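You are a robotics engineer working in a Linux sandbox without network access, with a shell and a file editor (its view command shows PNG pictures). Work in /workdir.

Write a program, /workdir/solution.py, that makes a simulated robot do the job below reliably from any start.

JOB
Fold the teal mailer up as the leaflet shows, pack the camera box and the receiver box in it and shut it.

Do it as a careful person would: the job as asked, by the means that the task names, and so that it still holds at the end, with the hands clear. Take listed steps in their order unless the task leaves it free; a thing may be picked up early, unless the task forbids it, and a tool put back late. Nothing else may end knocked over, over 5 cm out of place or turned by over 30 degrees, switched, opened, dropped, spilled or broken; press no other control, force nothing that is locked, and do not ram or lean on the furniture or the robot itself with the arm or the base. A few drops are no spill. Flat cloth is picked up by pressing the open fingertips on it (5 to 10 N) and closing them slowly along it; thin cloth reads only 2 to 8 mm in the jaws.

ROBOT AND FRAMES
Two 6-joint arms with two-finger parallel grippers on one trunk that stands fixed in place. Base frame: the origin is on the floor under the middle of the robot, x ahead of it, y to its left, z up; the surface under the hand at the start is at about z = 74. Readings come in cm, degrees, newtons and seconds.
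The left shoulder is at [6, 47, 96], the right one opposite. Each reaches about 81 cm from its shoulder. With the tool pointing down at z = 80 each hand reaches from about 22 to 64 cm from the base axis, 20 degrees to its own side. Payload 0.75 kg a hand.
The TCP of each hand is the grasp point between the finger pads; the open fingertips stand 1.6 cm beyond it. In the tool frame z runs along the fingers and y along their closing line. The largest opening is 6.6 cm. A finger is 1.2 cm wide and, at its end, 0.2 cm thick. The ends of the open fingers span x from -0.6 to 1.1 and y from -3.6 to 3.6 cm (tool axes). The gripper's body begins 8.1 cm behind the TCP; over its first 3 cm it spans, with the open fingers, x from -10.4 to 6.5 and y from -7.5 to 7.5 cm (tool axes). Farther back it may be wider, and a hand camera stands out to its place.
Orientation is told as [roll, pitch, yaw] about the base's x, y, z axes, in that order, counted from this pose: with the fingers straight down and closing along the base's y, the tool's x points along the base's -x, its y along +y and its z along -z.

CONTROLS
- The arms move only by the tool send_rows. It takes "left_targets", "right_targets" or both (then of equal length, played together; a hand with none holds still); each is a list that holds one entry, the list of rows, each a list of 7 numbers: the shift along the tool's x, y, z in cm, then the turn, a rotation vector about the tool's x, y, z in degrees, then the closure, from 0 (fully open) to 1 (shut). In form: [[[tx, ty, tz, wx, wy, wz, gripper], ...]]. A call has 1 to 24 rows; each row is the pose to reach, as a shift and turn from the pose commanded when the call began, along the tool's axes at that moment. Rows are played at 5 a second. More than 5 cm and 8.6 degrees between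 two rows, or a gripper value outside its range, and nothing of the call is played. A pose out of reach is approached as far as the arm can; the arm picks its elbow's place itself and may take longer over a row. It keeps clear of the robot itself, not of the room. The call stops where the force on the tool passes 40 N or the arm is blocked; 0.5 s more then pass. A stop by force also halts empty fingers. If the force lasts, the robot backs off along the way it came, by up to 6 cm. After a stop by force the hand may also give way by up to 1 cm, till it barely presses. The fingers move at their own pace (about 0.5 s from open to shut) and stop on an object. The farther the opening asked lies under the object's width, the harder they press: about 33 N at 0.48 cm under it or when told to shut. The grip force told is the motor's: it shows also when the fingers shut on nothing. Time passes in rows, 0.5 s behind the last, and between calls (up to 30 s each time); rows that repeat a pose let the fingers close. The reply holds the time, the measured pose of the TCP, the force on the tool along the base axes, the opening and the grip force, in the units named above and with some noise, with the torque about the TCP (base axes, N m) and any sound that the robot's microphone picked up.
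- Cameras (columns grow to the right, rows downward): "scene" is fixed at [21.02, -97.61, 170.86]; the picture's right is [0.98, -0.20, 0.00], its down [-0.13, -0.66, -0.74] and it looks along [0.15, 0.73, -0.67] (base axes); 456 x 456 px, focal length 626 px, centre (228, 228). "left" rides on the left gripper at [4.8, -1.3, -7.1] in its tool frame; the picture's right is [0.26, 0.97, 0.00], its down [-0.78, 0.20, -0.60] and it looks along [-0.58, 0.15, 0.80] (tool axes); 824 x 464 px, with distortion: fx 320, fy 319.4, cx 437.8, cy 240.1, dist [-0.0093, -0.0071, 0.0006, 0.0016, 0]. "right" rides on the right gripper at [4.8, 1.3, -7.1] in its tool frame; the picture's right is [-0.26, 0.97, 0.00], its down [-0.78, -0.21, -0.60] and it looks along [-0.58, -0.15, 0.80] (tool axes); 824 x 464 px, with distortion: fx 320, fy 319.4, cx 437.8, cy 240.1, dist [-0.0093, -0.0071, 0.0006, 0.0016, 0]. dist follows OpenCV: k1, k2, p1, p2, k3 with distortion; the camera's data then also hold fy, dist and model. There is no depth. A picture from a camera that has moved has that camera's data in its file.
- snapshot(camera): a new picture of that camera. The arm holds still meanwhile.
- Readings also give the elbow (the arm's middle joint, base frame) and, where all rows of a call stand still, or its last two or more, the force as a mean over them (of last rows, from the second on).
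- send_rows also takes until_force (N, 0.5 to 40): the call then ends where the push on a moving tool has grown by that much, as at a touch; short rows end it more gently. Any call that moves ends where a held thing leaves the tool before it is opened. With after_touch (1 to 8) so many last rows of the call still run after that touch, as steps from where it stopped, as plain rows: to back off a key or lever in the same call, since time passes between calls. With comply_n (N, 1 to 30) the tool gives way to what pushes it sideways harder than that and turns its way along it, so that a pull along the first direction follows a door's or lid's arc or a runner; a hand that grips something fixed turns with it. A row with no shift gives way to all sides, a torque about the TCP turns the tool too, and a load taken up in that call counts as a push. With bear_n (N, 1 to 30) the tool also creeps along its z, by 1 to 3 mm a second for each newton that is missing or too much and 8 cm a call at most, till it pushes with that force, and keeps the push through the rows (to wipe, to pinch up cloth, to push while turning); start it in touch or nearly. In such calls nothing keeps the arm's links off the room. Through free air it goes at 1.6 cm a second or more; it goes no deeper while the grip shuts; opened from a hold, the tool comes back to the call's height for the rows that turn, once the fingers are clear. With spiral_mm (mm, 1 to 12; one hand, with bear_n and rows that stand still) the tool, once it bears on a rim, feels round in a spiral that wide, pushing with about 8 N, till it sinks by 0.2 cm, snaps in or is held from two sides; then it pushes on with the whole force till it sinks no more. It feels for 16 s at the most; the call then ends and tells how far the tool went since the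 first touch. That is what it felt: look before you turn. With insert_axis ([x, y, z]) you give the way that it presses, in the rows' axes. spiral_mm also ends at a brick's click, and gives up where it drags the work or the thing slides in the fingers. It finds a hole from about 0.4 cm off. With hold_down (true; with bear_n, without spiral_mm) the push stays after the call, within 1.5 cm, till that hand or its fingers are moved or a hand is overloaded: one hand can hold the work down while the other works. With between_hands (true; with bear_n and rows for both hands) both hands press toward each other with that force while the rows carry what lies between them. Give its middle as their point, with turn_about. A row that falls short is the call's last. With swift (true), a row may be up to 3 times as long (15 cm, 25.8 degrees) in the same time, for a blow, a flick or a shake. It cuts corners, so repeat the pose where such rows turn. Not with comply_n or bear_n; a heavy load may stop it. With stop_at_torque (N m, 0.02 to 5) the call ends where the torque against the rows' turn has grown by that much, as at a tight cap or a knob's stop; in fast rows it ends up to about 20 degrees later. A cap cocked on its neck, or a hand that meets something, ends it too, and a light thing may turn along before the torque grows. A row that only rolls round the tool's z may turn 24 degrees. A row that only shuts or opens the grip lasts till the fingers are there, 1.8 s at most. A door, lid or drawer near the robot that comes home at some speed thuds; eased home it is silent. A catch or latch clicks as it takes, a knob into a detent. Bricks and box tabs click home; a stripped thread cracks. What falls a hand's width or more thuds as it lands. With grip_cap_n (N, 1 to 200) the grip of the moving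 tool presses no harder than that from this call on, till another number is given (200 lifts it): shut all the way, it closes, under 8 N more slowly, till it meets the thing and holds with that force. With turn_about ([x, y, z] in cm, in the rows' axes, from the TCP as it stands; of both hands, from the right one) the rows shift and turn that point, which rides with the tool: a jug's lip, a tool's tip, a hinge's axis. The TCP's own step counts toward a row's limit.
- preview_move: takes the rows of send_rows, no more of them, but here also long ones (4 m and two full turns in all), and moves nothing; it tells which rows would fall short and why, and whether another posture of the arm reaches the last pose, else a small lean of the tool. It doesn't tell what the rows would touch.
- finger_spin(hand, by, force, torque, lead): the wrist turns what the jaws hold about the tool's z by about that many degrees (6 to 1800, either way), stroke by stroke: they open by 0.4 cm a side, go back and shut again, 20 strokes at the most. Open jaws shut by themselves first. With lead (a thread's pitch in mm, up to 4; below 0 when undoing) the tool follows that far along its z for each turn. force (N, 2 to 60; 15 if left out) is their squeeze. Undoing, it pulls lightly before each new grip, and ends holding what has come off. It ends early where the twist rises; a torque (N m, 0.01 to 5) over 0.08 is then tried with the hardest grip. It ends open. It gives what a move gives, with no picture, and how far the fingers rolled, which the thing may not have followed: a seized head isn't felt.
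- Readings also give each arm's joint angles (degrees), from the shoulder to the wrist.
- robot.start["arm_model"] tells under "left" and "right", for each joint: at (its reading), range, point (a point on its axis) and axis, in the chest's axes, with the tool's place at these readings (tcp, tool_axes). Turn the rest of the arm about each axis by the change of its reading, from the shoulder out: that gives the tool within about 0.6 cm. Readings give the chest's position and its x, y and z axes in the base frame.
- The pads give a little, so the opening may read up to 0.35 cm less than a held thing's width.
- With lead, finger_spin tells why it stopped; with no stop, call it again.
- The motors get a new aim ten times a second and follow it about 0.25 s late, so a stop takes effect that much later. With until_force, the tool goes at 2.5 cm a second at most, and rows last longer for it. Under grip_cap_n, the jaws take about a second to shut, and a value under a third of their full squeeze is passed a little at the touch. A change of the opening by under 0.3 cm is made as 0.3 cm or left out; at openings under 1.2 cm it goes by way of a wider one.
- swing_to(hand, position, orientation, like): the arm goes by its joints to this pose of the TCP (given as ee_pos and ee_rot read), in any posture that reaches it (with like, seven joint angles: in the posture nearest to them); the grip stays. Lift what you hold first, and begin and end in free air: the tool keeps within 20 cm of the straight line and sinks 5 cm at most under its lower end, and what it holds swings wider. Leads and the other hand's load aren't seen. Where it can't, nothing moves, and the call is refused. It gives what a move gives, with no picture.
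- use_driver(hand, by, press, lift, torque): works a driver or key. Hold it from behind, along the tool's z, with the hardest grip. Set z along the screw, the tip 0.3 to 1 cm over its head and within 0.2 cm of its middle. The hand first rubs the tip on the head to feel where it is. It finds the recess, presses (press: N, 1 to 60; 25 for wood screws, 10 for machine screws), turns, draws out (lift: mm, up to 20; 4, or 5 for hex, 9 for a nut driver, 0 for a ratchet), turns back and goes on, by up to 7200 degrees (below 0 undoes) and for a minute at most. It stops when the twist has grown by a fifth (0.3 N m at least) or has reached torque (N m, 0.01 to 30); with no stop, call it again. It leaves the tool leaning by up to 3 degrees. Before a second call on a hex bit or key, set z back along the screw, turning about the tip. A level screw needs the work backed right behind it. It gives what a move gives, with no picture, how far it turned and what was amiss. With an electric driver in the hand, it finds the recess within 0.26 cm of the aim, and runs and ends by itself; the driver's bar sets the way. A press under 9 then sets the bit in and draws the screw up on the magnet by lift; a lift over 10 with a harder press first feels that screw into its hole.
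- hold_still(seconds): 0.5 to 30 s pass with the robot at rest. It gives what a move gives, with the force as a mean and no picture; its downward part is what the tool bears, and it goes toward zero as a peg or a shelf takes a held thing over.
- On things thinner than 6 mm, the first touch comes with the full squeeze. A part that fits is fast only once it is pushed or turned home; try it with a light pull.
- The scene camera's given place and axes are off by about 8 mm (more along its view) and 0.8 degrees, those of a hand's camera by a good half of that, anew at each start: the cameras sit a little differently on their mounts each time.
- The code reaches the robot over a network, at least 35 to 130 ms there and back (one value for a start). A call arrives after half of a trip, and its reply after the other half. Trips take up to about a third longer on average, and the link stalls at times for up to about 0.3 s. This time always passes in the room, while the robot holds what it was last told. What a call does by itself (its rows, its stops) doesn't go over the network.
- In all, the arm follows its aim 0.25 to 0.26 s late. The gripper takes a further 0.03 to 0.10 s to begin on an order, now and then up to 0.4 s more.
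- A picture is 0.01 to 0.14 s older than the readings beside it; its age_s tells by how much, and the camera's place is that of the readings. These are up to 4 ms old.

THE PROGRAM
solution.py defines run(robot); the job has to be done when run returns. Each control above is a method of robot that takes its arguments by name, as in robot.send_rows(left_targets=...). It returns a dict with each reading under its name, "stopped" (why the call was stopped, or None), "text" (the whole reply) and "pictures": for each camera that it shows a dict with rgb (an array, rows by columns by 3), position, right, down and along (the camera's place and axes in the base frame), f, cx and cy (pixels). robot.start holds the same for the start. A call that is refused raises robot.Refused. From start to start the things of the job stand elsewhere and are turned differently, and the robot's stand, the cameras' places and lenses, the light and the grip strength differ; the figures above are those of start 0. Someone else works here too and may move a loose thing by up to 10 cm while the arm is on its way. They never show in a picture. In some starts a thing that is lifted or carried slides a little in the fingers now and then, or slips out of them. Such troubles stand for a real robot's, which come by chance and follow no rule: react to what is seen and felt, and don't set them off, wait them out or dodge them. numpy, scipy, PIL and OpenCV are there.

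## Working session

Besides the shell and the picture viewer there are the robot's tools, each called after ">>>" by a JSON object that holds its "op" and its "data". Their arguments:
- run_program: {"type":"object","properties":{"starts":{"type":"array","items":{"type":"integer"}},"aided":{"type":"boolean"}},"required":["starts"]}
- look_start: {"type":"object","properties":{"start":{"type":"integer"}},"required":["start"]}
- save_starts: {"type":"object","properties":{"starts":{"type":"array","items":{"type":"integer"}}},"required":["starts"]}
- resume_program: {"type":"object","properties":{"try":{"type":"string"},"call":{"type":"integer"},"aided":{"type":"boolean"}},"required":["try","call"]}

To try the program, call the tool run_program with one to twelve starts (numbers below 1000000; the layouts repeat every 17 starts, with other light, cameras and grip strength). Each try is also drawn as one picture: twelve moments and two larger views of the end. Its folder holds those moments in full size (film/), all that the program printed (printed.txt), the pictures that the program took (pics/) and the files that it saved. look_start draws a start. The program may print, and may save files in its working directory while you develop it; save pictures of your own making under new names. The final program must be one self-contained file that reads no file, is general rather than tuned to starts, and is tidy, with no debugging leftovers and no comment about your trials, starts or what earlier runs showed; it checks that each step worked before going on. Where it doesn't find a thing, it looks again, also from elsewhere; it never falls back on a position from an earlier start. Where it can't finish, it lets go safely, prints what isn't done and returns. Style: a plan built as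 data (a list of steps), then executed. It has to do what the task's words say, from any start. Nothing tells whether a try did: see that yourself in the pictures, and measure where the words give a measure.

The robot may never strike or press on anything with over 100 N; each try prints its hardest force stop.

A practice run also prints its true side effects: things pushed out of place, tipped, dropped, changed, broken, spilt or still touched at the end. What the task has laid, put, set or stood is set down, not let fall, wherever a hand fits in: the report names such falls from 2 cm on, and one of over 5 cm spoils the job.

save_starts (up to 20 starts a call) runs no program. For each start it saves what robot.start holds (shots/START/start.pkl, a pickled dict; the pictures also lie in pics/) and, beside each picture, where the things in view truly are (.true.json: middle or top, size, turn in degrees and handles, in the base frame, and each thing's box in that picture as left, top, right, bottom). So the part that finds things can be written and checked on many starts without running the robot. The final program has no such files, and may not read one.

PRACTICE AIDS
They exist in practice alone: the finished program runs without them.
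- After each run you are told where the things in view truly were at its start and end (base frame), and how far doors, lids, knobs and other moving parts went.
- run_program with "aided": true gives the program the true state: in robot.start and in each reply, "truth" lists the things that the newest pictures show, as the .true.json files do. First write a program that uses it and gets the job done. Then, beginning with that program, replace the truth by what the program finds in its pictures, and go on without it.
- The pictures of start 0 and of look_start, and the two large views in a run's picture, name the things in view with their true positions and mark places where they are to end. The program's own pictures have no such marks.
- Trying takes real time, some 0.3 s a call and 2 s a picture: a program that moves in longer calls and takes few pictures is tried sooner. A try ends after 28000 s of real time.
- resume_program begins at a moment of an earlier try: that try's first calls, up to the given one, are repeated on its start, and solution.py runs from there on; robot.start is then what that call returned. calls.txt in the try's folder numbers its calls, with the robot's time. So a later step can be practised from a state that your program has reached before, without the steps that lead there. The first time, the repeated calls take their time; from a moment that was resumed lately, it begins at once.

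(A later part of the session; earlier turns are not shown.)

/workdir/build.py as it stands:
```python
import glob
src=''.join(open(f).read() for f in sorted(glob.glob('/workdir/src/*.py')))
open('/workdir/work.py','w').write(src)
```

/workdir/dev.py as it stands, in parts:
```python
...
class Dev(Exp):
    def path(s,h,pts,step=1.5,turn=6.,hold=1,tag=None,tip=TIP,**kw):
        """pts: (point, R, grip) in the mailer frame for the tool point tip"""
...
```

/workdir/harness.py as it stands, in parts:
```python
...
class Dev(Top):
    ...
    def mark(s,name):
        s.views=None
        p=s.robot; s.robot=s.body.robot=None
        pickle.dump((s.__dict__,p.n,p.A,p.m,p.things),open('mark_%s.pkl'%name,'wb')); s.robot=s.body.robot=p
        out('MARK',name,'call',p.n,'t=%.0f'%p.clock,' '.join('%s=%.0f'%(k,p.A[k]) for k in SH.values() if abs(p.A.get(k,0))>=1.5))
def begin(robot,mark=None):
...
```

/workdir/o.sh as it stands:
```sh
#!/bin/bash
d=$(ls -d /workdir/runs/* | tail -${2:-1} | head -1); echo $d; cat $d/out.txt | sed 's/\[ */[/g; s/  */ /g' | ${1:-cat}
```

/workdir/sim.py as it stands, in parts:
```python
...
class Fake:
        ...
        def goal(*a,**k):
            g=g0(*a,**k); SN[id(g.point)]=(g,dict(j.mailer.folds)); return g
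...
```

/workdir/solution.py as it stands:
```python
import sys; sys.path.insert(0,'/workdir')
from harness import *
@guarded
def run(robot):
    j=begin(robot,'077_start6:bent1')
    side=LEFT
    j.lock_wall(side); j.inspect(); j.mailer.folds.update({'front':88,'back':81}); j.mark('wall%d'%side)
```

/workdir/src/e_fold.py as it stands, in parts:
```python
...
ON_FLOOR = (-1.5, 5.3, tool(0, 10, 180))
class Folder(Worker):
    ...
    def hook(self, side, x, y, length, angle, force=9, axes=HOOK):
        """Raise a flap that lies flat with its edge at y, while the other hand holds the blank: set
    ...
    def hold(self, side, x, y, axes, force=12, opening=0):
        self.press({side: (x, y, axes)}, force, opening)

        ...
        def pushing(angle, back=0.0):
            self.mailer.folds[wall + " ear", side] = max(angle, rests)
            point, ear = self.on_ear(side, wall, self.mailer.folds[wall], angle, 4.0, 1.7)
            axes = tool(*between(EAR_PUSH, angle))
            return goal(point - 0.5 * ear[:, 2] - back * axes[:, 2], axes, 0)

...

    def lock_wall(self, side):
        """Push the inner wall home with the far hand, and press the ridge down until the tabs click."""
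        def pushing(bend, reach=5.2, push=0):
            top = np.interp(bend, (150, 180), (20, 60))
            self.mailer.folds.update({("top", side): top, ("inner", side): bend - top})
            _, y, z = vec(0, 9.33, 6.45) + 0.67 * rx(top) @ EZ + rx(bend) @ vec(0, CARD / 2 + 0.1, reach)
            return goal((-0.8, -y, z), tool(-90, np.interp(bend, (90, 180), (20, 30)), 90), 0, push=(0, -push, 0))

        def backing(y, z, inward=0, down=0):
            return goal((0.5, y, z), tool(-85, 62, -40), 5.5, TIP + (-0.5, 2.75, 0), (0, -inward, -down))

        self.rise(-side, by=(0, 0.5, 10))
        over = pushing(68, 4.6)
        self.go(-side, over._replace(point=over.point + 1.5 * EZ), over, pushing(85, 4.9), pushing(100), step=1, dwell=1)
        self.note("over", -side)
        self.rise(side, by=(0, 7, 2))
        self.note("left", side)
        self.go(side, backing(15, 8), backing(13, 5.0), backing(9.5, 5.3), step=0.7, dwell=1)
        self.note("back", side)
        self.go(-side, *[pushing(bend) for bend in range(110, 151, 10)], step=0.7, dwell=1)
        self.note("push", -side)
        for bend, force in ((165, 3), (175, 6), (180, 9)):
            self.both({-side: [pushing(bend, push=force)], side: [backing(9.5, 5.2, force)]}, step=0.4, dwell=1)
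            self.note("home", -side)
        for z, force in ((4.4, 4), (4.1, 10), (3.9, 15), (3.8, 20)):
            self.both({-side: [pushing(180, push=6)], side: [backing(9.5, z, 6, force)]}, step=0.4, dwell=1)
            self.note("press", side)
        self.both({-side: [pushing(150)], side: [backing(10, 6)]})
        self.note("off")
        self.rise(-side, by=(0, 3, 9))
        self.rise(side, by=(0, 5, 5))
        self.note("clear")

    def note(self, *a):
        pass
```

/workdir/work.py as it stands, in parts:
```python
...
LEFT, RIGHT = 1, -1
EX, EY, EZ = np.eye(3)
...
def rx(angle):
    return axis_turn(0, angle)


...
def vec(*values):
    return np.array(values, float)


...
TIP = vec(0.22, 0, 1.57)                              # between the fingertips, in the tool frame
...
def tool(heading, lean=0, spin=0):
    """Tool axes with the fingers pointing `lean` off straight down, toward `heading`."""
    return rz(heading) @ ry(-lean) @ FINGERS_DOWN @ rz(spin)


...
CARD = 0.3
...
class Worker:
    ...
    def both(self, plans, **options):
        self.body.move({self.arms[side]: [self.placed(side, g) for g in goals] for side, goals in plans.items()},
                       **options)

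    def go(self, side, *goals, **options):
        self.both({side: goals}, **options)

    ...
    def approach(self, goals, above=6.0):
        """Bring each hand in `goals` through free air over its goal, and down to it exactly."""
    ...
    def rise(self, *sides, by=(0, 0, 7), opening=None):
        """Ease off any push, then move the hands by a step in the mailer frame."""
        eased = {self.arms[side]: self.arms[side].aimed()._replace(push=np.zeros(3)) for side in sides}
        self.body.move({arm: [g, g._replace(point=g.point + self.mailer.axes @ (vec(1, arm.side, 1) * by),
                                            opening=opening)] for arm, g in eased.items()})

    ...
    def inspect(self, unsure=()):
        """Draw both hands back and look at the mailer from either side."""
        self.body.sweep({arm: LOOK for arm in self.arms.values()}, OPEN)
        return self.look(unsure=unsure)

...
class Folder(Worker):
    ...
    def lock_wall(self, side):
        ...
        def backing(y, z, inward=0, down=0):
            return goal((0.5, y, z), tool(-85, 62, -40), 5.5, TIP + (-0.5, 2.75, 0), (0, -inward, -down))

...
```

```bash
cd /workdir && python3 - <<'E'
s=open('src/e_fold.py').read()
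s=s.replace("def pushing(bend, reach=5.2, push=0):","def pushing(bend, reach=5.2, push=0, down=0):")
s=s.replace("push=(0, -push, 0))","push=(0, -push, -down))")
a=s.index("        for z, force in ((4.4, 4)"); b=s.index("        self.both({-side: [pushing(150)]")
s=s[:a]+"""        for z, force in ((4.4, 4), (4.0, 15), (3.8, 22), (3.7, 28), (3.6, 32), (3.6, 35)):
            self.both({-side: [pushing(180, 9.6 - z, push=7, down=5)], side: [backing(9.5, z, 7, force)]}, step=0.4, dwell=4)
            self.note("press", side)
            self.note("   ", -side)
"""+s[b:]
open('src/e_fold.py','w').write(s)
E
python3 build.py; python3 sim.py; cat runs/069_start6/out.txt runs/070_start6/out.txt
```

```text
lock_wall:933 run:7 {hands finger/rail: 2.2}
lock_wall:936 run:7 {hands finger/rail: 1.2, hands tip/finger: 0.7}
lock_wall:939 run:7 {hands finger/rail: 1.5, hands tip/finger: 0.7, r cam-Lid: 1.1}
lock_wall:942 run:7 {hands finger/rail: 1.9}
rise:684 lock_wall:944 run:7 {hands finger/rail: 2.1}
calls 18 rows 157
248 at l tip[-1.7 22.5  0.2] e[-0.2  0.   0.1] F[-1  6  2] w6.61/1 Lo=1 Li=0 M=(37.7,0.2,74.1,1.0,0)
249 arc l tip[-1.6 22.2  2.7] e[-0.1  0.4 -0.4] F[ 1  5 -5] w6.61/0 Lo=4 Lt=7 Li=7
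250 raise l tip[-1.5 17.9  5.7] e[ 0.   1.  -0.3] F[ 0  5 -4] w6.61/0 Lo=8 Lt=15 Li=14 M=(37.7,0.1,74.1,1.0,0)
251 raise l tip[-1.4 14.7  9.9] e[ 0.1  0.6 -0.1] F[ 2  1 -5] w6.61/0 Lo=29 Lt=23 Li=12
252 raise l tip[-1.5 11.1 12.2] e[ 0.   0.5 -0.2] F[-4  5  0] w6.61/0 Lo=52 Lt=20 B=80 Li=9
253 raise l tip[-1.4  7.3 13.2] e[ 0.1  0.2 -0.2] F[-3  6  1] w6.61/0 Lo=72 LFe=88 Lt=18 Li=8
254 off  LFe=85 Lt=9 Li=1 M=(37.7,0.2,74.1,1.0,0)
256 again l tip[-1.6 21.5  7.4] e[-0.1  0.5 -0.1] F[-1  4  2] w6.54/0 Lo=27 Lt=25 Li=14
257 again l tip[-1.5 17.7  9.4] e[-0.   0.3 -0.1] F[ 0  1 -3] w6.58/0 Lo=55 Lt=19 Li=6
258 again l tip[-1.6 12.9 10.1] e[-0.1  0.3 -0.1] F[-5  6  0] w6.58/0 Lo=78 LFe=88 F=87 LBe=87
259 roll 50 l tip[-1.4  9.1  9. ] e[0.1 0.2 0.3] F[-3  3  3] w6.40/0 Lo=90 LFe=90 Lt=32 Li=13 LBe=90
260 roll 80 l tip[-1.4  7.9  6.9] e[0.1 0.1 0.2] F[-4  5  5] w6.44/0 Lt=55 B=81 Li=20
261 roll 100 l tip[-1.4  7.4  5.5] e[0.1 0.2 0.1] F[-3  5  5] w5.35/0 Lo=89 LFe=89 Lt=75 Li=23 LBe=91
262 roll 125 l tip[-1.4  7.3  4. ] e[ 0.1 -0.2  0.3] F[ 2 -2  4] w4.69/1 Lo=88 Lt=82 B=82 Li=40 LBe=90
263 roll 150 l tip[-1.4  7.9  2.8] e[ 0.1 -0.1  0.4] F[ 0 -2  4] w3.11/1 Li=67 LBe=89
267 roll 165 l tip[-1.6  8.4  2.5] e[-0.1 -0.1  0.2] F[-4  5  4] w1.99/2 Lo=89 Lt=84 B=83 Li=82
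268 roll 175 l tip[-1.6  8.6  2.5] e[-0.1 -0.2  0.3] F[-4  4  4] w1.54/10 Lt=76 Li=95 M=(37.7,0.3,74.1,1.0,0)
   NOTE 269 stopped in row 2 (left hand) : the held thing left the tool; the commanded pose is now the measured one
   STOP 269 stopped in row 2 (left hand): the held thing left the tool; the commanded pose is now the measured one
EXC Trouble('a move was cut short: stopped in row 2 (left hand): the held thing left the tool; the commanded pose is now the measured one') [('run', 9), ('roll_wall', 925), ('go', 666), ('both', 662), ('move', 265), ('play', 241)]
248 at l tip[-1.7 22.5  0.2] e[-0.2  0.1  0.1] F[-5  9  2] w6.61/0 Lo=0 Li=0 M=(37.7,0.2,74.1,1.0,0)
249 arc l tip[-1.7 22.1  2.8] e[-0.2  0.4 -0.3] F[ 1  5 -4] w6.61/1 Lo=4 Lt=8 Li=7
250 raise l tip[-1.5 17.9  5.7] e[ 0.   1.  -0.3] F[-1  4 -4] w6.61/0 Lo=9 Lt=15 Li=14
251 raise l tip[-1.4 14.7  9.9] e[ 0.1  0.6 -0.1] F[ 0  1 -4] w6.61/0 Lo=29 Lt=24 Li=12
252 raise l tip[-1.4 11.1 12.3] e[ 0.1  0.5 -0.1] F[-4  6  1] w6.61/0 Lo=53 Lt=20 Li=9
253 raise l tip[-1.4  7.3 13.2] e[ 0.1  0.3 -0.2] F[-5  6  1] w6.61/0 Lo=72 LFe=88 Lt=19 Li=8
254 off  LFe=85 Lt=9 B=80 Li=1
256 again l tip[-1.7 21.6  7.3] e[-0.2  0.5 -0.2] F[-3  3  0] w6.54/0 Lo=27 Lt=26 Li=14
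257 again l tip[-1.4 17.6  9.5] e[ 0.1  0.2 -0. ] F[ 0  1 -2] w6.58/0 Lo=57 Lt=18 Li=6 F=87
258 again l tip[-1.6 13.  10. ] e[-0.1  0.4 -0.1] F[-5  5  1] w6.58/0 Lo=78 LFe=88 Lt=19 LBe=87
259 roll 50 l tip[-1.4  9.1  9.1] e[0.1 0.2 0.3] F[-2  4  4] w6.44/0 Lo=90 LFe=90 Lt=31 Li=12 LBe=90
260 roll 80 l tip[-1.4  8.   6.9] e[0.1 0.1 0.2] F[-4  4  4] w6.44/0 Lt=56 B=81 Li=19
261 roll 100 l tip[-1.4  7.4  5.5] e[0.1 0.2 0.1] F[-4  5  4] w5.35/0 Lo=89 LFe=89 Lt=74 Li=24 LBe=91
262 roll 125 l tip[-1.5  7.3  3.9] e[ 0.  -0.1  0.3] F[ 0 -1  4] w4.69/2 Lo=88 Lt=83 B=82 Li=40 LBe=90
263 roll 150 l tip[-1.5  7.9  2.8] e[ 0.  -0.1  0.3] F[ 2 -2  4] w3.36/1 B=83 Li=65 LBe=89
267 roll 165 l tip[-1.6  8.4  2.4] e[-0.1 -0.1  0.2] F[-4  5  2] w2.20/1 Lo=89 Lt=86 Li=78 M=(37.7,0.3,74.1,1.0,0)
268 squeeze l tip[-1.6  8.8  2.6] e[-0.1 -0.2  0.4] F[-2  5  5] w0.84/24 RBe=83 Lo=90 LFe=90 Lt=71 Li=109 LBe=90 M=(37.7,0.1,74.2,1.0,0)
269 off  Lo=89 LFe=89 Lt=70 Li=90 F=85 LBe=89 M=(35.9,1.4,78.6,-1.0,28)
MARK wall1 call 271 t=594 Lo=88 Lt=68 Li=89 LFe=89 RFe=82 LBe=89 RBe=83 F=83 B=83
   NOTE 279 heard : click, click
283 at r tip[-2.  21.5  0.3] e[-0.5 -0.9  0.1] F[-2  4  2] w6.58/0 Rt=1 Ro=-2 Ri=1 RFe=90 Lo=90 LFe=90 Lt=83 B=87 Li=98 F=87 LBe=90 M=(38.6,-4.4,74.3,0.0,1)
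284 arc r tip[-2.2 21.1  3. ] e[-0.8 -0.6 -0.2] F[ 0  0 -5] w6.58/0 RFe=84 F=88 M=(38.6,-4.4,74.4,0.0,1)
285 raise r tip[-1.8 16.9  5.9] e[-0.3  0.  -0.1] F[ 0  0 -5] w6.61/0 RFe=82
286 raise r tip[-1.7 14.2  9.9] e[-0.2  0.1 -0.1] F[ 2 -1 -5] w6.61/0 B=88 M=(38.6,-4.4,74.3,0.0,1)
287 raise r tip[-1.7 10.8 12.2] e[-0.2  0.2 -0.2] F[-4  5  2] w6.61/0 
288 raise r tip[-1.7  7.3 13.3] e[-0.2  0.2 -0.1] F[-5  6  0] w6.61/0 
289 off  
291 again r tip[-1.6 21.2  7.6] e[-0.1  0.1  0.1] F[-2  2  0] w6.61/0 M=(38.6,-4.3,74.3,0.0,1)
292 again r tip[-1.8 17.3  9.5] e[-0.3 -0.1  0. ] F[ 2 -1 -4] w6.61/0 
293 again r tip[-1.7 12.7 10. ] e[-0.2  0.1 -0.1] F[-5  4  0] w6.61/0 
294 roll 50 r tip[-1.6  9.   8.7] e[-0.1  0.  -0.1] F[-3  4  2] w6.40/0 
295 roll 80 r tip[-1.8  7.9  6.7] e[-0.3  0.1 -0.1] F[-4  4  2] w6.40/0 
296 roll 100 r tip[-1.6  7.3  5.3] e[-0.1  0.2 -0.1] F[-3  4  2] w5.39/0 
297 roll 125 r tip[-1.7  7.5  3.6] e[-0.2  0.1 -0.1] F[0 0 2] w4.69/0 
298 roll 150 r tip[-1.7  7.9  2.5] e[-0.2 -0.1 -0. ] F[ 1 -2  4] w3.25/0 Ro=-1 RFe=75 Li=97 M=(38.6,-4.3,74.2,0.0,0)
   NOTE 300 stopped in row 3 (left hand) : the force on the tool passed its limit at 40 N (the readings are from after the stop); the commanded
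   STOP 300 stopped in row 3 (left hand): the force on the tool passed its limit at 40 N (the readings are from after the stop); the commanded pose is now the measured one
EXC Trouble('a move was cut short: stopped in row 3 (left hand): the force on the tool passed its limit at 40 N (the readings are from after the stop); the commanded pose is now the measured one') [('run', 9), ('roll_wall', 930), ('rest', 688), ('sweep', 277), ('play', 241)]
```

>>> {"op": "resume_program", "data": {"try": "077_start6", "call": 261, "aided": true}}

```text
start 6: the program ran to its end; ended at 604 s after 14 calls; force stops 1, the hardest at 40 N; side effects: parcel is still touched; parcel left side is still touched; parcel left inner is still touched; parcel left roll is still touched; picture: runs/079_start6/film.png
truly, at the start (base frame, cm): teal mailer middle [33.6, 1.6, 74.1], turned -104.0 degrees; camera box middle [30.4, 32.8, 75.0], turned 107.0 degrees; teal mailer inside top [34.0, 1.5, 74.3], turned -104.0 degrees; receiver box middle [32.2, -37.0, 74.9], turned 0.0 degrees; teal mailer right wall top middle [29.7, -13.9, 74.1], turned to 0.0 degrees (shut 90.0, open 0.0); teal mailer right outer wall middle [30.5, -10.5, 74.1], turned to -0.0 degrees (shut 90.0, open 0.0); teal mailer right inner wall middle [28.8, -17.2, 74.1], turned to 0.0 degrees (shut 90.0, open 0.0); teal mailer right back ear middle [39.2, -11.7, 74.1], turned to 0.0 degrees (shut 90.0, open 0.0); teal mailer right front ear middle [22.4, -7.4, 74.1], turned to -0.0 degrees (shut 90.0, open 0.0); teal mailer left outer wall middle [36.7, 13.7, 74.1], turned to -0.0 degrees (shut 90.0, open 0.0); teal mailer left front ear middle [28.0, 14.9, 74.1], turned to -0.0 degrees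 (shut 90.0, open 0.0); teal mailer left wall top middle [37.5, 17.1, 74.1], turned to 0.0 degrees (shut 90.0, open 0.0); teal mailer right lid wing middle [48.0, -12.9, 74.1], turned to 0.0 degrees (shut 90.0, open 0.0); teal mailer back wall middle [42.1, -0.6, 74.1], turned to -0.0 degrees (shut 90.0, open 0.0); teal mailer left inner wall middle [38.4, 20.4, 74.1], turned to 0.0 degrees (shut 90.0, open 0.0); teal mailer front wall middle [25.1, 3.8, 74.1], turned to 0.0 degrees (shut 90.0, open 0.0)
truly, at the end (base frame, cm): teal mailer middle [37.0, 0.4, 74.3], turned -92.0 degrees; camera box middle [30.4, 32.8, 75.0], turned 107.0 degrees; receiver box middle [32.2, -37.0, 74.9], turned 0.0 degrees; teal mailer left inner wall middle [37.3, 9.1, 77.5], turned to 105.2 degrees (shut 90.0, open 0.0); teal mailer left front ear middle [34.1, 9.6, 77.3], turned to 89.5 degrees (shut 90.0, open 0.0); teal mailer left outer wall middle [37.4, 9.8, 77.3], turned to 89.8 degrees (shut 90.0, open 0.0); teal mailer left wall top middle [37.3, 9.5, 80.6], turned to 75.0 degrees (shut 90.0, open 0.0); teal mailer front wall middle [31.2, 0.6, 77.4], turned to 87.5 degrees (shut 90.0, open 0.0); teal mailer left lid wing middle [44.5, 10.8, 85.9], turned to 0.0 degrees (shut 90.0, open 0.0); teal mailer lid middle [44.1, 0.2, 86.0], turned to -0.3 degrees (shut 90.0, open 0.0); teal mailer right front ear middle [33.4, -8.8, 77.5], turned to 82.2 degrees (shut 90.0, open 0.0); teal mailer right back ear middle [40.2, -9.0, 77.7], turned to 83.6 degrees (shut 90.0, open 0.0); teal mailer right outer wall middle [36.5, -12.1, 74.4], turned to -0.2 degrees (shut 90.0, open 0.0); teal mailer tuck flap middle [45.2, 0.3, 94.2], turned to -0.0 degrees (shut 90.0, open 0.0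); teal mailer right lid wing middle [43.7, -10.3, 86.2], turned to 0.1 degrees (shut 90.0, open 0.0); teal mailer right inner wall middle [36.3, -19.0, 74.5], turned to 0.3 degrees (shut 90.0, open 0.0)
truly, parts that move: teal mailer right wall top turns from 90 (shut) to 0 (open) degrees: 0 at the start, -0.1 to 0 on the way, -0.1 at the end; teal mailer right outer wall turns from 90 (shut) to 0 (open) degrees: -0 at the start, -0.2 to 0.6 on the way, -0.2 at the end; teal mailer right inner wall turns from 90 (shut) to 0 (open) degrees: 0 at the start, 0 to 0.3 on the way, 0.3 at the end; teal mailer right back ear turns from 90 (shut) to 0 (open) degrees: 0 at the start, 0 to 83.8 on the way, 83.6 at the end; teal mailer right front ear turns from 90 (shut) to 0 (open) degrees: -0 at the start, -0 to 82.3 on the way, 82.2 at the end; teal mailer left outer wall turns from 90 (shut) to 0 (open) degrees: -0 at the start, -0 to 90.5 on the way, 89.8 at the end; teal mailer left front ear turns from 90 (shut) to 0 (open) degrees: -0 at the start, -0 to 90.7 on the way, 89.5 at the end; teal mailer left wall top turns from 90 (shut) to 0 (open) degrees: 0 at the start, 0 to 75 on the way, 75 at the end
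```

```bash
cd /workdir && ./o.sh
```

```text
/workdir/runs/079_start6
263 over r tip[-0.9 -4.1 6.7] e[-0.1 -0.2 0.3] F[0 0 2] w0.00/22 Lt=12 Li=84 M=(37.7,0.1,74.1,1.0,0)
264 left l tip[-4. 13.2 10. ] e[-0.2 0.2 -0.3] F[4 -3 -5] w0.00/22 
265 back l tip[-2. 8.8 6.4] e[-0.1 0.2 -0.2] F[-4 3 4] w5.53/0 
266 push r tip[-0.6 -6.1 2.7] e[0.2 0.2 0. ] F[-5 8 4] w0.00/22 Lt=11 Li=133 M=(37.9,0.6,74.1,0.0,0)
267 home r tip[-0.4 -6.9 2.2] e[0.4 0.4 0.2] F[-4 11 3] w0.00/22 Lt=25 Li=129 M=(38.0,0.7,74.1,0.0,0)
268 home r tip[-0.5 -8. 2. ] e[0.3 0.1 0.3] F[-4 13 4] w0.00/22 Ro=1 LFe=91 Lt=41 B=81 Li=126 M=(37.9,0.8,74.2,0.0,1)
269 home r tip[-0.9 -8.7 2. ] e[-0.1 -0.2 0.5] F[-5 14 4] w0.00/22 LFe=90 Lt=54 Li=123 M=(37.6,0.7,74.4,0.0,1)
270 press l tip[-2.3 8.7 5.2] e[-0.4 0. -0.4] F[-3 8 4] w5.60/1 Lt=58 Li=121 F=88 M=(37.3,0.5,74.1,0.0,0)
270 r tip[-1.3 -8.7 1. ] e[-0.5 -0.2 -0.6] F[-1 8 4] w0.00/22 
271 press l tip[-2.3 8.5 4.9] e[-0.4 -0.1 -0.3] F[-2 7 19] w5.77/7 Lt=60 Li=119 M=(37.2,0.5,74.2,-1.0,0)
271 r tip[-1.3 -8.7 0.8] e[-0.5 -0.2 -0.4] F[1 5 4] w0.00/22 
272 press l tip[-2.3 8.5 4.8] e[-0.4 -0.2 -0.2] F[3 3 25] w5.84/8 Ro=0 Lt=64 B=82 Li=116 M=(37.1,0.4,74.2,-1.0,0)
272 r tip[-1.3 -8.7 0.6] e[-0.5 -0.2 -0.4] F[1 5 4] w0.00/22 
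273 press l tip[-2.4 8.5 4.6] e[-0.5 -0.2 -0.3] F[3 3 30] w5.88/9 Lt=70 Li=110 M=(37.0,0.4,74.4,-2.0,1)
273 r tip[-1.4 -8.7 0.6] e[-0.6 -0.2 -0.3] F[1 5 4] w0.00/22 
274 press l tip[-2.5 8.5 4.5] e[-0.6 -0.2 -0.3] F[3 1 34] w5.92/10 Lt=75 B=83 Li=105 M=(36.9,0.4,74.4,-3.0,1)
274 r tip[-1.6 -8.7 0.3] e[-0.8 -0.2 -0.4] F[-3 7 3] w0.00/22 
 NOTE 275 stopped in row 4 (left hand) : the force on the tool passed its limit at 40 N (the readings are from after the stop); the commanded
 STOP 275 stopped in row 4 (left hand): the force on the tool passed its limit at 40 N (the readings are from after the stop); the commanded pose is now the measured one
EXC Trouble('a move was cut short: stopped in row 4 (left hand): the force on the tool passed its limit at 40 N (the readings are from after the stop); the commanded pose is now the measured one') [('run', 7), ('lock_wall', 939), ('both', 662), ('move', 265), ('play', 241)]
```

```bash
cd /workdir && sed -n '/def roll_wall/,$p' old/e_fold_076.py; for r in 071 072 073 074 076; do echo == $r; grep -v -e STOP -e NOTE -e EXC runs/${r}_start6/out.txt | cut -c1-110 | head -16 | sed 's/e\[[^]]*\] //'; done; sed -n '/^PANELS/,/^class/p' src/b_model.py | head -40; grep -n "inner" src/b_model.py
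```

```text
    def roll_wall(self, side):
        """Raise a side wall and roll its inner half down over the ears, until the tabs click."""
        x = ON_FLOOR[0]

        def finger(which, y, z, lean, opening=OPEN):
            return goal((x, y, z), tool(-90, lean, 90), opening, TIP + which * opening / 2 * EY)

        def rolling(bend):
            top, reach, gap = between(ROLL, bend)
            self.mailer.folds.update({("outer", side): 90, ("top", side): top, ("inner", side): bend - top})
            _, y, z = vec(0, 9.33, 6.45) + 0.67 * rx(top) @ EZ + rx(bend) @ vec(0, CARD / 2, reach)
            lean = min(20, 180 - bend)
            return finger(1, y, z, lean, min(OPEN, (9.48 + gap - y) / cos(lean)))

        self.hook(side, x, 22.43, 6.8, 60, 8, tool(-90, 10, 90))
        for y, z, lean in ((17, 6, 15), (15, 6.8, 18), (12.5, 8.3, 20), (10.8, 9.2, 20)):
            self.go(side, finger(-1, y, z, lean), step=0.8, dwell=1)
            self.note("raise", side)
        self.go(side, finger(-1, 17, 9.5, 18), finger(-1, 20, 12, 12), finger(1, 22, 12, 10))
        self.mailer.folds.update({("outer", side): 30, ("top", side): 10, ("inner", side): 10})
        self.note("off")
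        self.go(side, finger(1, 22, 5.5, 10))
        for y, z, lean in ((18, 6.3, 12), (14, 8, 18), (10, 9.3, 20)):
            self.go(side, finger(1, y, z, lean), step=0.8, dwell=1)
            self.note("again", side)
        last = 30
        for stop in (50, 80, 100, 125, 145):
            self.go(side, *[rolling(bend) for bend in np.arange(stop, last, -10)[::-1]], step=0.8, dwell=1)
            self.note("roll %d" % stop, side)
            last = stop
        self.rise(-side, by=(0, 2, 10))
        self.rest(-side)

    def note(self, *a):
        pass
== 071
248 at l tip[-1.7 22.5  0.2] F[-5 10  2] w6.61/1 Lo=0 B=80 Li=0 M=(37.7,0.2,74.1,1.0,0)
249 arc l tip[-1.7 22.2  2.7] F[ 2  4 -5] w6.61/0 Lo=4 Lt=8 Li=8
250 raise l tip[-1.6 17.8  5.7] F[-1  3 -3] w6.61/0 Lt=22 Li=15
251 raise l tip[-1.7 14.4 10. ] F[ 0  0 -5] w6.58/0 Lo=0 Lt=6 Li=0
252 raise l tip[-1.7 10.8 12.3] F[-3  5  0] w6.58/0 
253 raise l tip[-1.6  7.1 13.2] F[-4  6 -1] w6.58/0 
254 off  
256 again l tip[-1.7 21.3  7.4] F[-2  1 -2] w6.58/0 
257 again l tip[-1.8 17.5  9.2] F[ 2 -1 -3] w6.58/0 
258 again l tip[-1.7 12.8 10.1] F[-4  4  1] w6.58/0 
259 roll 50 l tip[-1.5  9.2  8.9] F[-4  4  2] w6.47/0 
260 roll 80 l tip[-1.5  8.2  6.7] F[-3  5  1] w6.47/0 
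261 roll 100 l tip[-1.7  7.4  5.3] F[-4  4  2] w5.32/0 
262 roll 125 l tip[-1.7  7.4  3.7] F[ 1 -1  2] w4.69/0 
263 roll 150 l tip[-1.6  8.1  2.6] F[ 0 -1  2] w3.29/0 
267 roll 165 l tip[-1.6  8.6  2.2] F[-4  4  2] w2.17/0 
== 072
248 at l tip[-1.8 22.5  0.2] F[-5 10  2] w6.61/1 Lo=0 Li=0 M=(37.7,0.2,74.1,1.0,0)
249 arc l tip[-1.7 21.6  3.8] F[ 0  6 -4] w6.61/0 Lt=16 Li=16
250 raise l tip[-1.  16.9  5.8] F[-6 13  9] w6.61/0 Lt=9 B=80 Li=40 M=(37.9,-0.2,74.1,0.0,0)
251 raise l tip[-1.4 13.3  7.5] F[-4  5  0] w6.61/1 Lo=13 Lt=15 Li=53
252 raise l tip[-1.5 10.1  9.7] F[-5  6  0] w6.61/0 Lo=32 Lt=16 Li=61
253 raise l tip[-1.5  7.8 10.5] F[-4  7  1] w6.61/1 Lo=47 Lt=15 Li=63
254 off  Li=32
256 again l tip[-1.7 21.6  5.8] F[-5  4  3] w6.58/0 Lo=13 Lt=9 Li=50
257 again l tip[-1.5 17.4  7.3] F[-2  5  3] w6.58/0 Lo=31 Lt=12 Li=58 M=(38.0,-0.2,74.1,0.0,
258 again l tip[-1.6 13.1  9.2] F[-4  5  1] w6.58/0 Lo=58 LFe=86 Li=54
259 roll 50 l tip[-1.5  9.2  9. ] F[-3  5  3] w6.40/0 Lo=73 LFe=88 Lt=14 Li=62
260 roll 80 l tip[-1.5  8.1  6.7] F[-4  4  3] w6.40/0 Lo=74 Lt=16 Li=83
261 roll 100 l tip[-1.5  7.4  5.4] F[-4  6  4] w5.35/0 Lo=79 Lt=14 Li=97 LBe=87
262 roll 125 l tip[-1.5  7.3  3.9] F[-1 -1  5] w4.65/1 Lo=86 LFe=89 B=81 Li=114 LBe=88
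263 roll 150 l tip[-1.6  7.8  2.9] F[ 0 -1  3] w3.36/1 Lo=90 LFe=90 Lt=16 Li=133 F=87 LBe=90
== 073
248 at l tip[-1.8 22.5  0.2] F[-6  9  2] w6.61/0 Lo=0 Li=0 M=(37.7,0.2,74.1,1.0,0)
249 arc l tip[-1.8 19.5  5.2] F[-1  5  0] w6.61/1 Lo=9 Lt=18 Li=27
250 raise l tip[-1.7 14.2  6.4] F[-2  2 -2] w6.61/0 Lo=14 Lt=19 Li=37
251 raise l tip[-1.5 12.4  7.3] F[-2  6  2] w6.61/0 Lo=19 Lt=28 B=80 Li=45
252 raise l tip[-1.5  9.3  9.1] F[-3  6  3] w6.61/0 Lo=40 Lt=35 Li=48
253 raise l tip[-1.4  6.7 10.1] F[-5  7  0] w6.61/1 Lo=60 LFe=86 Lt=32 Li=44
254 off  LFe=85 Lt=15 Li=23
256 again l tip[-1.6 21.5  5.8] F[-5  3  2] w6.58/0 Lo=26 Lt=18 Li=27
257 again l tip[-1.6 17.4  7.2] F[-3  4  2] w6.58/0 Lo=42 Lt=22 Li=31
258 again l tip[-1.6 13.   9.3] F[-5  6  1] w6.58/0 Lo=67 LFe=87 Li=30 F=87
259 roll 50 l tip[-1.4  9.2  8.9] F[-4  4  3] w6.40/0 Lo=79 LFe=88 Lt=28 Li=39 LBe=87
260 roll 80 l tip[-1.4  8.   6.8] F[-4  3  4] w6.44/0 Lo=81 Lt=38 Li=54
261 roll 100 l tip[-1.4  7.4  5.5] F[-2  4  4] w5.35/0 Lo=83 LFe=89 Lt=43 Li=64 LBe=88
262 roll 125 l tip[-1.5  7.4  3.7] F[ 1 -1  4] w4.72/0 Lo=88 Lt=45 Li=83 LBe=89
263 roll 145 l tip[-1.6  7.7  2.9] F[ 0 -1  5] w3.64/1 Lt=43 Li=101
MARK 145 call 266 t=583 Lo=88 Lt=42 Li=103 LFe=89 RFe=82 LBe=89 RBe=84 F=87 B=80
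== 074
249 at l tip[-1.8 22.5  0.1] F[-5  9  2] w6.61/0 Lo=0 Li=0 M=(37.7,0.2,74.1,1.0,0)
250 arc l tip[-1.7 19.9  5.4] F[1 5 1] w6.61/0 Lo=4 Lt=17 Li=33
251 raise l tip[-1.7 14.2  6. ] F[-3  6  2] w6.61/0 Lo=13 Li=38
252 raise l tip[-1.4 12.4  6.4] F[-4  8  4] w6.61/0 Lo=15 Lt=25 Li=56
253 raise l tip[-1.5  9.8  8. ] F[-2  6  3] w6.61/1 Lo=34 B=80 Li=68
254 raise l tip[-1.4  7.7  9. ] F[-5  7  2] w6.61/0 Lo=52 Lt=24 Li=67
255 off  Lt=10 Li=34
257 again l tip[-1.7 21.4  5.1] F[-3  4  2] w6.58/0 Lo=22 Lt=12 Li=42
258 again l tip[-1.5 17.4  5.9] F[-4  5  3] w6.58/0 Lo=33 Lt=18 Li=57
259 again l tip[-1.4 13.6  7.2] F[-3  5  2] w6.58/0 Lo=60 LFe=86 Lt=20 Li=59
260 roll 50 l tip[-1.4 10.2  7.6] F[-4  5  3] w4.34/0 Lo=78 LFe=88 Lt=19 Li=57 F=87
261 roll 80 l tip[-1.4  9.   6.7] F[-3  5  5] w4.65/0 Lo=86 LFe=89 Lt=22 Li=67 LBe=88
262 roll 100 l tip[-1.4  8.5  5.9] F[-4  4  5] w4.27/1 Lo=88 Lt=24 Li=82 LBe=89
263 roll 125 l tip[-1.5  7.9  4.5] F[-3  4  4] w3.78/0 Lo=85 Lt=22 B=81 Li=105 LBe=88
264 roll 145 l tip[-1.6  7.8  3.2] F[0 0 3] w3.43/1 Lo=89 Lt=21 Li=122 LBe=89
MARK 145 call 267 t=584 Lo=89 Lt=19 Li=125 LFe=90 RFe=82 LBe=89 RBe=84 F=87 B=81
== 076
248 at l tip[-1.7 22.4  0.2] F[-4 11  2] w6.61/1 Lo=0 Li=0 M=(37.7,0.1,74.1,1.0,0)
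249 arc l tip[-1.7 19.8  5.6] F[-2  8  4] w6.61/0 Lt=13 Li=43
250 raise l tip[-1.7 14.1  6.7] F[-5  5  2] w6.61/0 Lo=14 Lt=15 Li=42
251 raise l tip[-1.6 12.4  7.5] F[-3  6  1] w6.61/0 Lo=18 Lt=17 B=80 Li=58
252 raise l tip[-1.5  9.8  9.2] F[-5  7  2] w6.61/1 Lo=37 Lt=16 Li=63
253 raise l tip[-1.5  8.  10.2] F[-4  6  1] w6.61/0 Lo=52 Lt=15 Li=58
254 off  Lt=5 Li=30
256 again l tip[-1.6 21.5  5.6] F[-5  5  4] w6.58/0 Lo=17 Lt=9 Li=48
257 again l tip[-1.3 17.5  6.8] F[-3  4  4] w6.58/0 Lo=36 Lt=12 Li=54
258 again l tip[-1.4 13.5  8.1] F[-2  5  3] w6.58/0 Lo=62 LFe=86 Lt=13 Li=53
259 roll 50 l tip[-1.3  9.5  8.3] F[-4  4  2] w5.53/0 Lo=86 LFe=89 Lt=11 Li=47 F=87 LBe=89
260 roll 80 l tip[-1.3  8.   6.7] F[-4  5  5] w6.19/0 Lo=90 LFe=90 Lt=18 Li=66 LBe=90
261 roll 100 l tip[-1.4  7.1  5.2] F[-3  4  4] w5.92/0 Lt=17 Li=87
262 roll 125 l tip[-1.5  7.3  3.5] F[ 2 -1  4] w5.04/0 Lo=89 LFe=89 Lt=16 Li=111 LBe=89
263 roll 145 l tip[-1.6  7.7  2.6] F[ 1 -3  4] w3.74/1 Lo=90 LFe=90 Lt=15 B=81 Li=130 LBe=90
MARK 145 call 266 t=584 Lo=90 Lt=13 Li=131 LFe=90 RFe=82 LBe=90 RBe=84 F=87 B=81
PANELS = blank_panels()


class Mailer:
38:                ("inner", ("top", side), 16.3, [(-5.33, 16.3), (-5.13, 22.43), (5.13, 22.43), (5.33, 16.3)])):
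```

```bash
cd /workdir && cp src/e_fold.py old/e_fold_079.py && python3 - <<'E'
s=open('src/e_fold.py').read()
a=s.index("    def roll_wall"); b=s.index("    def lock_wall")
s=s[:a]+'''    def on_wall(self, side, outer, top, inner, reach):
        """The point on the inner wall's face at `reach` from its crease, with the wall so bent."""
        self.mailer.folds.update({("outer", side): outer, ("top", side): top, ("inner", side): inner})
        return (vec(0, 9.33, CARD / 2) + rx(outer) @ (6.3 * EY + rx(top) @ (0.67 * EY + rx(inner) @ vec(0, reach, -CARD / 2))))[1:]

    def roll_wall(self, side):
        """Raise a side wall and bend its inner half over the ears, while the other hand holds the floor.
        The finger pushes close to the creases, so that the narrow top of the wall turns first."""
        def wedge(y, z, push=0, angle=0):
            high = np.clip((z - 1) / 7, 0, 1)
            return goal((-3.8, y, z), tool(-90 + 5 * high, 42 + 18 * high, -40 * high), 0, push=push * rx(angle) @ EZ)

        self.hook(side, ON_FLOOR[0], 22.43, 6.8, 45, 8, tool(-90, 10, 90))
        self.rise(side, by=(0, 3, 0))
        self.on_wall(side, 0, 0, 12, 0)
        self.approach({side: wedge(24, 0.6)}, above=5)
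        self.note("off", side)
        for point in ((21.2, 0.6), (20.6, 2.5), (19.2, 4.6)):
            self.go(side, wedge(*point), step=0.6, dwell=1)
            self.note("lift", side)
        for bent, push in (((30, 8, 20, 3.2), 2), ((50, 5, 16, 2.3), 2), ((72, 3, 14, 1.6), 3), ((90, 3, 14, 1.4), 3),
                           ((90, 15, 22, 1.4), 7), ((90, 30, 22, 1.4), 7), ((90, 45, 22, 1.8), 6), ((90, 55, 22, 2.8), 4)):
            self.go(side, wedge(*self.on_wall(side, *bent), push, sum(bent[:3])), step=0.6, dwell=1)
            self.note("bend", side)

'''+s[b:]
a=s.index("            top = np.interp(bend, (150, 180), (20, 60))"); b=s.index("            return goal((-0.8, -y, z)")
s=s[:a]+"""            top = np.interp(bend, (77, 105, 165, 180), (55, 82, 84, 75))
            y, z = self.on_wall(side, 90, top, bend - top, reach)
"""+s[b:]
s=s.replace("over = pushing(68, 4.6)","over = pushing(75, 4.6)").replace("pushing(85, 4.9), pushing(100)","pushing(90, 4.9), pushing(105)")
s=s.replace("((165, 3), (175, 6), (180, 9))","((165, 3), (173, 4), (180, 6))")
s=s.replace("((4.4, 4), (4.0, 15), (3.8, 22), (3.7, 28), (3.6, 32), (3.6, 35))","((4.4, 4), (4.0, 12), (3.8, 18), (3.7, 24))").replace("push=7, down=5)], side: [backing(9.5, z, 7, force)]}, step=0.4, dwell=4)","push=5, down=3)], side: [backing(9.5, z, 5, force)]}, step=0.4, dwell=2)")
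s=s.replace('''            self.note("   ", -side)\n''','')
open('src/e_fold.py','w').write(s)
E
python3 build.py; cat > solution.py <<'E'
import sys; sys.path.insert(0,'/workdir')
from harness import *
@guarded
def run(robot):
    j=begin(robot,'068_start6:ears')
    j.mailer.folds.update({'front':88,'back':81})
    for side in (LEFT,):
        j.hold(-side,*ON_FLOOR)
        j.roll_wall(side); j.mark('bent%d'%side)
        j.lock_wall(side); j.inspect(); j.mailer.folds.update({'front':88,'back':81}); j.mark('wall%d'%side)
E
python3 sim.py
```

```text
roll_wall:917 run:9 {l finger-Li: 0.2}
rise:684 lock_wall:930 run:10 {r rail-Li: 0.5}
lock_wall:938 run:10 {hands finger/rail: 2.0}
lock_wall:941 run:10 {hands finger/rail: 1.0, hands tip/finger: 0.7, r finger-Li: 0.4}
lock_wall:944 run:10 {r finger-Li: 0.4, hands finger/rail: 1.3, hands tip/finger: 0.7, r cam-Lid: 1.1}
lock_wall:946 run:10 {hands finger/rail: 1.9, hands tip/rail: 1.9}
rise:684 lock_wall:948 run:10 {hands tip/rail: 1.9}
calls 38 rows 300
```

>>> {"op": "resume_program", "data": {"try": "068_start6", "call": 236, "aided": true}}

```text
start 6: the program ran to its end; ended at 610 s after 46 calls; force stops 0; side effects: none; picture: runs/080_start6/film.png
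truly, at the start (base frame, cm): teal mailer middle [33.6, 1.6, 74.1], turned -104.0 degrees; camera box middle [30.4, 32.8, 75.0], turned 107.0 degrees; teal mailer inside top [34.0, 1.5, 74.3], turned -104.0 degrees; receiver box middle [32.2, -37.0, 74.9], turned 0.0 degrees; teal mailer right wall top middle [29.7, -13.9, 74.1], turned to 0.0 degrees (shut 90.0, open 0.0); teal mailer right outer wall middle [30.5, -10.5, 74.1], turned to -0.0 degrees (shut 90.0, open 0.0); teal mailer right inner wall middle [28.8, -17.2, 74.1], turned to 0.0 degrees (shut 90.0, open 0.0); teal mailer right back ear middle [39.2, -11.7, 74.1], turned to 0.0 degrees (shut 90.0, open 0.0); teal mailer right front ear middle [22.4, -7.4, 74.1], turned to -0.0 degrees (shut 90.0, open 0.0); teal mailer left outer wall middle [36.7, 13.7, 74.1], turned to -0.0 degrees (shut 90.0, open 0.0); teal mailer left front ear middle [28.0, 14.9, 74.1], turned to -0.0 degrees (shut 90.0, open 0.0); teal mailer left wall top middle [37.5, 17.1, 74.1], turned to 0.0 degrees (shut 90.0, open 0.0); teal mailer right lid wing middle [48.0, -12.9, 74.1], turned to 0.0 degrees (shut 90.0, open 0.0); teal mailer back wall middle [42.1, -0.6, 74.1], turned to -0.0 degrees (shut 90.0, open 0.0); teal mailer left inner wall middle [38.4, 20.4, 74.1], turned to 0.0 degrees (shut 90.0, open 0.0); teal mailer front wall middle [25.1, 3.8, 74.1], turned to 0.0 degrees (shut 90.0, open 0.0)
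truly, at the end (base frame, cm): teal mailer middle [36.9, 0.9, 74.1], turned -95.0 degrees; camera box middle [30.4, 32.8, 75.0], turned 107.0 degrees; teal mailer inside top [37.3, 0.9, 74.3], turned -95.0 degrees; receiver box middle [32.2, -37.0, 74.9], turned 0.0 degrees; teal mailer right lid wing middle [43.3, -10.2, 85.9], turned to 0.1 degrees (shut 90.0, open 0.0); teal mailer left lid wing middle [45.1, 10.8, 85.9], turned to 0.0 degrees (shut 90.0, open 0.0); teal mailer left wall top middle [37.7, 9.9, 80.6], turned to 71.4 degrees (shut 90.0, open 0.0); teal mailer tuck flap middle [45.4, 0.2, 94.0], turned to -0.0 degrees (shut 90.0, open 0.0); teal mailer left front ear middle [34.2, 10.2, 77.5], turned to 89.6 degrees (shut 90.0, open 0.0); teal mailer right front ear middle [32.6, -8.1, 77.5], turned to 82.1 degrees (shut 90.0, open 0.0); teal mailer left outer wall middle [37.7, 10.2, 77.3], turned to 90.0 degrees (shut 90.0, open 0.0); teal mailer left inner wall middle [37.7, 9.5, 77.6], turned to 107.6 degrees (shut 90.0, open 0.0); teal mailer right inner wall middle [35.3, -18.4, 74.2], turned to 0.2 degrees (shut 90.0, open 0.0); teal mailer right back ear middle [39.7, -8.6, 77.5], turned to 83.6 degrees (shut 90.0, open 0.0); teal mailer lid middle [44.2, 0.3, 85.8], turned to -1.0 degrees (shut 90.0, open 0.0); teal mailer right wall top middle [35.6, -15.0, 74.2], turned to -0.1 degrees (shut 90.0, open 0.0)
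truly, parts that move: teal mailer right wall top turns from 90 (shut) to 0 (open) degrees: 0 at the start, -0.1 to 0 on the way, -0.1 at the end; teal mailer right outer wall turns from 90 (shut) to 0 (open) degrees: -0 at the start, -0 to 0.2 on the way, 0 at the end; teal mailer right inner wall turns from 90 (shut) to 0 (open) degrees: 0 at the start, 0 to 0.3 on the way, 0.2 at the end; teal mailer right back ear turns from 90 (shut) to 0 (open) degrees: 0 at the start, 0 to 83.8 on the way, 83.6 at the end; teal mailer right front ear turns from 90 (shut) to 0 (open) degrees: -0 at the start, -0 to 82.3 on the way, 82.1 at the end; teal mailer left outer wall turns from 90 (shut) to 0 (open) degrees: -0 at the start, -0 to 90.5 on the way, 90 at the end; teal mailer left front ear turns from 90 (shut) to 0 (open) degrees: -0 at the start, -0 to 90.2 on the way, 89.6 at the end; teal mailer left wall top turns from 90 (shut) to 0 (open) degrees: 0 at the start, -0.1 to 82.2 on the way, 71.4 at the end
```

```bash
cd /workdir && ./o.sh
```

```text
/workdir/runs/080_start6
248 at l tip[-1.8 22.4 0.2] e[-0.3 -0. 0.1] F[-2 11 2] w6.61/0 Lo=1 B=80 Li=0 M=(37.7,0.1,74.1,1.0,0)
249 arc l tip[-2. 20.3 4.5] e[-0.6 -0.2 -0.5] F[0 2 -4] w6.61/0 Lo=6 Lt=16 Li=25
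252 off l tip[-3.8 24. 0.5] e[-0. 0. -0.1] F[-2 0 3] w0.00/22 Lo=0 Lt=3 Li=8
253 lift l tip[-3.8 22.6 0.5] e[0. 1.4 -0.1] F[-16 23 24] w0.00/22 Lt=2
254 lift l tip[-3.3 21.9 2. ] e[0.5 1.3 -0.5] F[1 9 -2] w0.00/22 Lt=7 Li=17 M=(37.9,-0.1,74.1,0.0,0)
255 lift l tip[-3.6 19.6 4.5] e[0.2 0.4 -0.1] F[2 2 -4] w0.00/22 Lo=7 Lt=16 Li=28
256 bend l tip[-4. 17.3 6.3] e[-0.2 0.1 -0.1] F[1 1 -6] w0.00/21 Lo=26 Lt=14 Li=24
257 bend l tip[-3.8 14.5 7.7] e[-0. -0.1 0.1] F[0 2 -2] w0.00/22 Lo=47 Lt=11 Li=20
258 bend l tip[-4.1 11.5 8.3] e[-0.3 -0.1 -0.1] F[-3 4 4] w0.00/22 Lo=70 LFe=87 Lt=9 Li=18
259 bend l tip[-4.1 9. 8.5] e[-0.3 -0.1 -0. ] F[-2 5 4] w0.00/22 Lo=86 LFe=89 Li=17 LBe=89
260 bend l tip[-4.2 8.3 8.2] e[-0.4 -0.2 -0.1] F[-5 8 7] w0.00/22 Lo=90 LFe=90 Lt=16 Li=19 LBe=90
261 bend l tip[-4.3 7.8 8. ] e[-0.5 -0.2 -0.1] F[-3 5 9] w0.00/22 Lt=38 Li=22 LBe=91
262 bend l tip[-3.9 7.3 7.7] e[-0.1 0.1 -0.1] F[-2 5 8] w0.00/22 Lt=54 B=81 Li=24
263 bend l tip[-3.7 6.4 7.5] e[0.1 0.4 -0.1] F[-1 4 6] w0.00/22 Lt=61 Li=28 LBe=92
MARK bent1 call 263 t=574 Lo=90 Lt=61 Li=28 LFe=90 RFe=82 LBe=92 RBe=84 F=88 B=81
265 over r tip[-0.8 -3.7 5.5] e[-0. -0.1 0.2] F[1 -2 4] w0.00/21 Lt=72 Li=33 LBe=93
266 left l tip[-3.8 13. 9.4] e[-0. -0. -0.2] F[3 -3 -5] w0.00/22 Lt=74 B=82 Li=32 LBe=94
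267 back l tip[-2. 8.7 6.4] e[-0.1 0.1 -0.1] F[-3 3 4] w5.53/0 Lt=76 Li=31
268 push r tip[-0.7 -5.8 2.2] e[0.1 0.1 0.1] F[-5 7 5] w0.00/22 Lo=89 LFe=89 Lt=82 Li=67 LBe=91 M=(38.0,0.3,74.1,-1.0,0)
269 home r tip[-0.9 -7.3 1.7] e[-0.1 -0.2 0.2] F[-4 8 3] w0.00/22 B=83 Li=85 LBe=90 M=(38.0,0.3,74.1,0.0,0)
270 home r tip[-0.7 -7.8 1.6] e[0.1 0.1 0.2] F[-6 14 6] w0.00/22 Lo=90 LFe=90 Lt=77 Li=92 LBe=92 M=(38.0,0.6,74.1,-1.0,0)
271 home r tip[-0.8 -8.7 1.6] e[-0. -0.2 0.2] F[-4 12 4] w0.00/22 Lt=70 B=82 Li=110 LBe=90 M=(37.9,0.5,74.2,-1.0,0)
272 press l tip[-2.2 8.7 5.2] e[-0.4 0. -0.4] F[-4 7 3] w5.56/1 M=(37.9,0.5,74.1,-1.0,0)
273 press l tip[-2.7 8.7 4.3] e[-0.8 0. -0.9] F[1 3 9] w5.63/4 Lt=71 B=83 Li=109 F=83 M=(37.8,0.5,74.1,-2.0,0)
274 press l tip[-2.7 8.7 4.2] e[-0.9 0. -0.8] F[1 4 17] w5.71/5 M=(37.8,0.5,74.2,-2.0,0)
275 press l tip[-2.8 8.7 4.2] e[-1. 0. -0.7] F[-2 4 27] w5.77/6 M=(37.8,0.5,74.3,-2.0,1)
276 off Li=108 Lid=-1 M=(36.9,0.9,74.1,-5.0,0)
278 clear 
282 look [36.4 0.8 -5.1] d [-0.5 -0.1 -0.1] n 371 F=83/83 B=82/83 LFe=82/90 LBe=87/90 Lo=88/90 Lt=84/71 Li=66/108 RFe=84/82 RBe=89/84 0.3s
MARK wall1 call 282 t=0 Lo=90 Lt=71 Li=108 LFe=90 RFe=82 LBe=90 RBe=84 F=83 B=83
```

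```bash
cd /workdir && python3 - <<'E'
s=open('src/e_fold.py').read()
s=s.replace("((21.2, 0.6), (20.6, 2.5), (19.2, 4.6))","((22.3, 0.6), (21.2, 2.5), (19.4, 4.6))")
s=s.replace("goal((0.5, y, z), tool(-85, 62, -40), 5.5, TIP + (-0.5, 2.75, 0)","goal((0.8, y, z), tool(-85, 62, -40), 4.6, TIP + (-0.5, 2.3, 0)")
s=s.replace("((4.4, 4), (4.0, 12), (3.8, 18), (3.7, 24))","((4.8, 4), (4.4, 10), (4.2, 15), (4.1, 20), (4.1, 25))")
open('src/e_fold.py','w').write(s)
E
python3 build.py; python3 sim.py; python3 - <<'E'
from work import *
np.set_printoptions(precision=2,suppress=True)
R=tool(-85,62,-40); lo=vec(0.8,9.5,4.4); t=TIP+(-0.5,2.3,0)
for n,p in dict(lower=t,upA=TIP+(-.5,-2.3,0),upB=TIP+(.5,-2.3,0),upA2=vec(-.8,-2.3,-.4),upB2=vec(1.2,-2.3,-.4),loB=TIP+(.5,2.3,0)).items(): print(n,lo+R@(p-t))
E
```

```text
roll_wall:917 run:9 {l finger-Li: 0.2}
rise:684 lock_wall:930 run:10 {r rail-Li: 0.5}
lock_wall:938 run:10 {hands finger/rail: 2.1}
lock_wall:941 run:10 {hands finger/rail: 0.7, hands tip/finger: 0.2, r finger-Li: 0.4}
lock_wall:944 run:10 {r finger-Li: 0.4, hands finger/rail: 0.9, hands tip/finger: 0.0, r cam-Lid: 1.2}
lock_wall:946 run:10 {hands finger/rail: 1.8}
rise:684 lock_wall:948 run:10 {hands finger/rail: 2.0}
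calls 39 rows 303
lower [0.8 9.5 4.4]
upA [-2.59  7.81  7.01]
upB [-3.26  8.11  6.33]
upA2 [-2.39  9.39  8.29]
upB2 [-3.74  9.99  6.93]
loB [0.13 9.8  3.72]
```

```bash
cd /workdir && sed -i 's/np.interp(bend, (90, 180), (20, 30))/np.interp(bend, (90, 180), (20, 36))/' src/e_fold.py && python3 build.py; python3 sim.py
```

```text
roll_wall:917 run:9 {l finger-Li: 0.2}
rise:684 lock_wall:930 run:10 {r rail-Li: 0.5}
lock_wall:941 run:10 {hands finger/rail: 1.4, r cam-Lid: 1.1, hands tip/finger: 0.8}
lock_wall:944 run:10 {r cam-Lid: 1.1, hands finger/rail: 1.7, hands tip/finger: 0.6, r cam-B: 1.1}
lock_wall:946 run:10 {r cam-Lid: 1.2}
calls 39 rows 304
```

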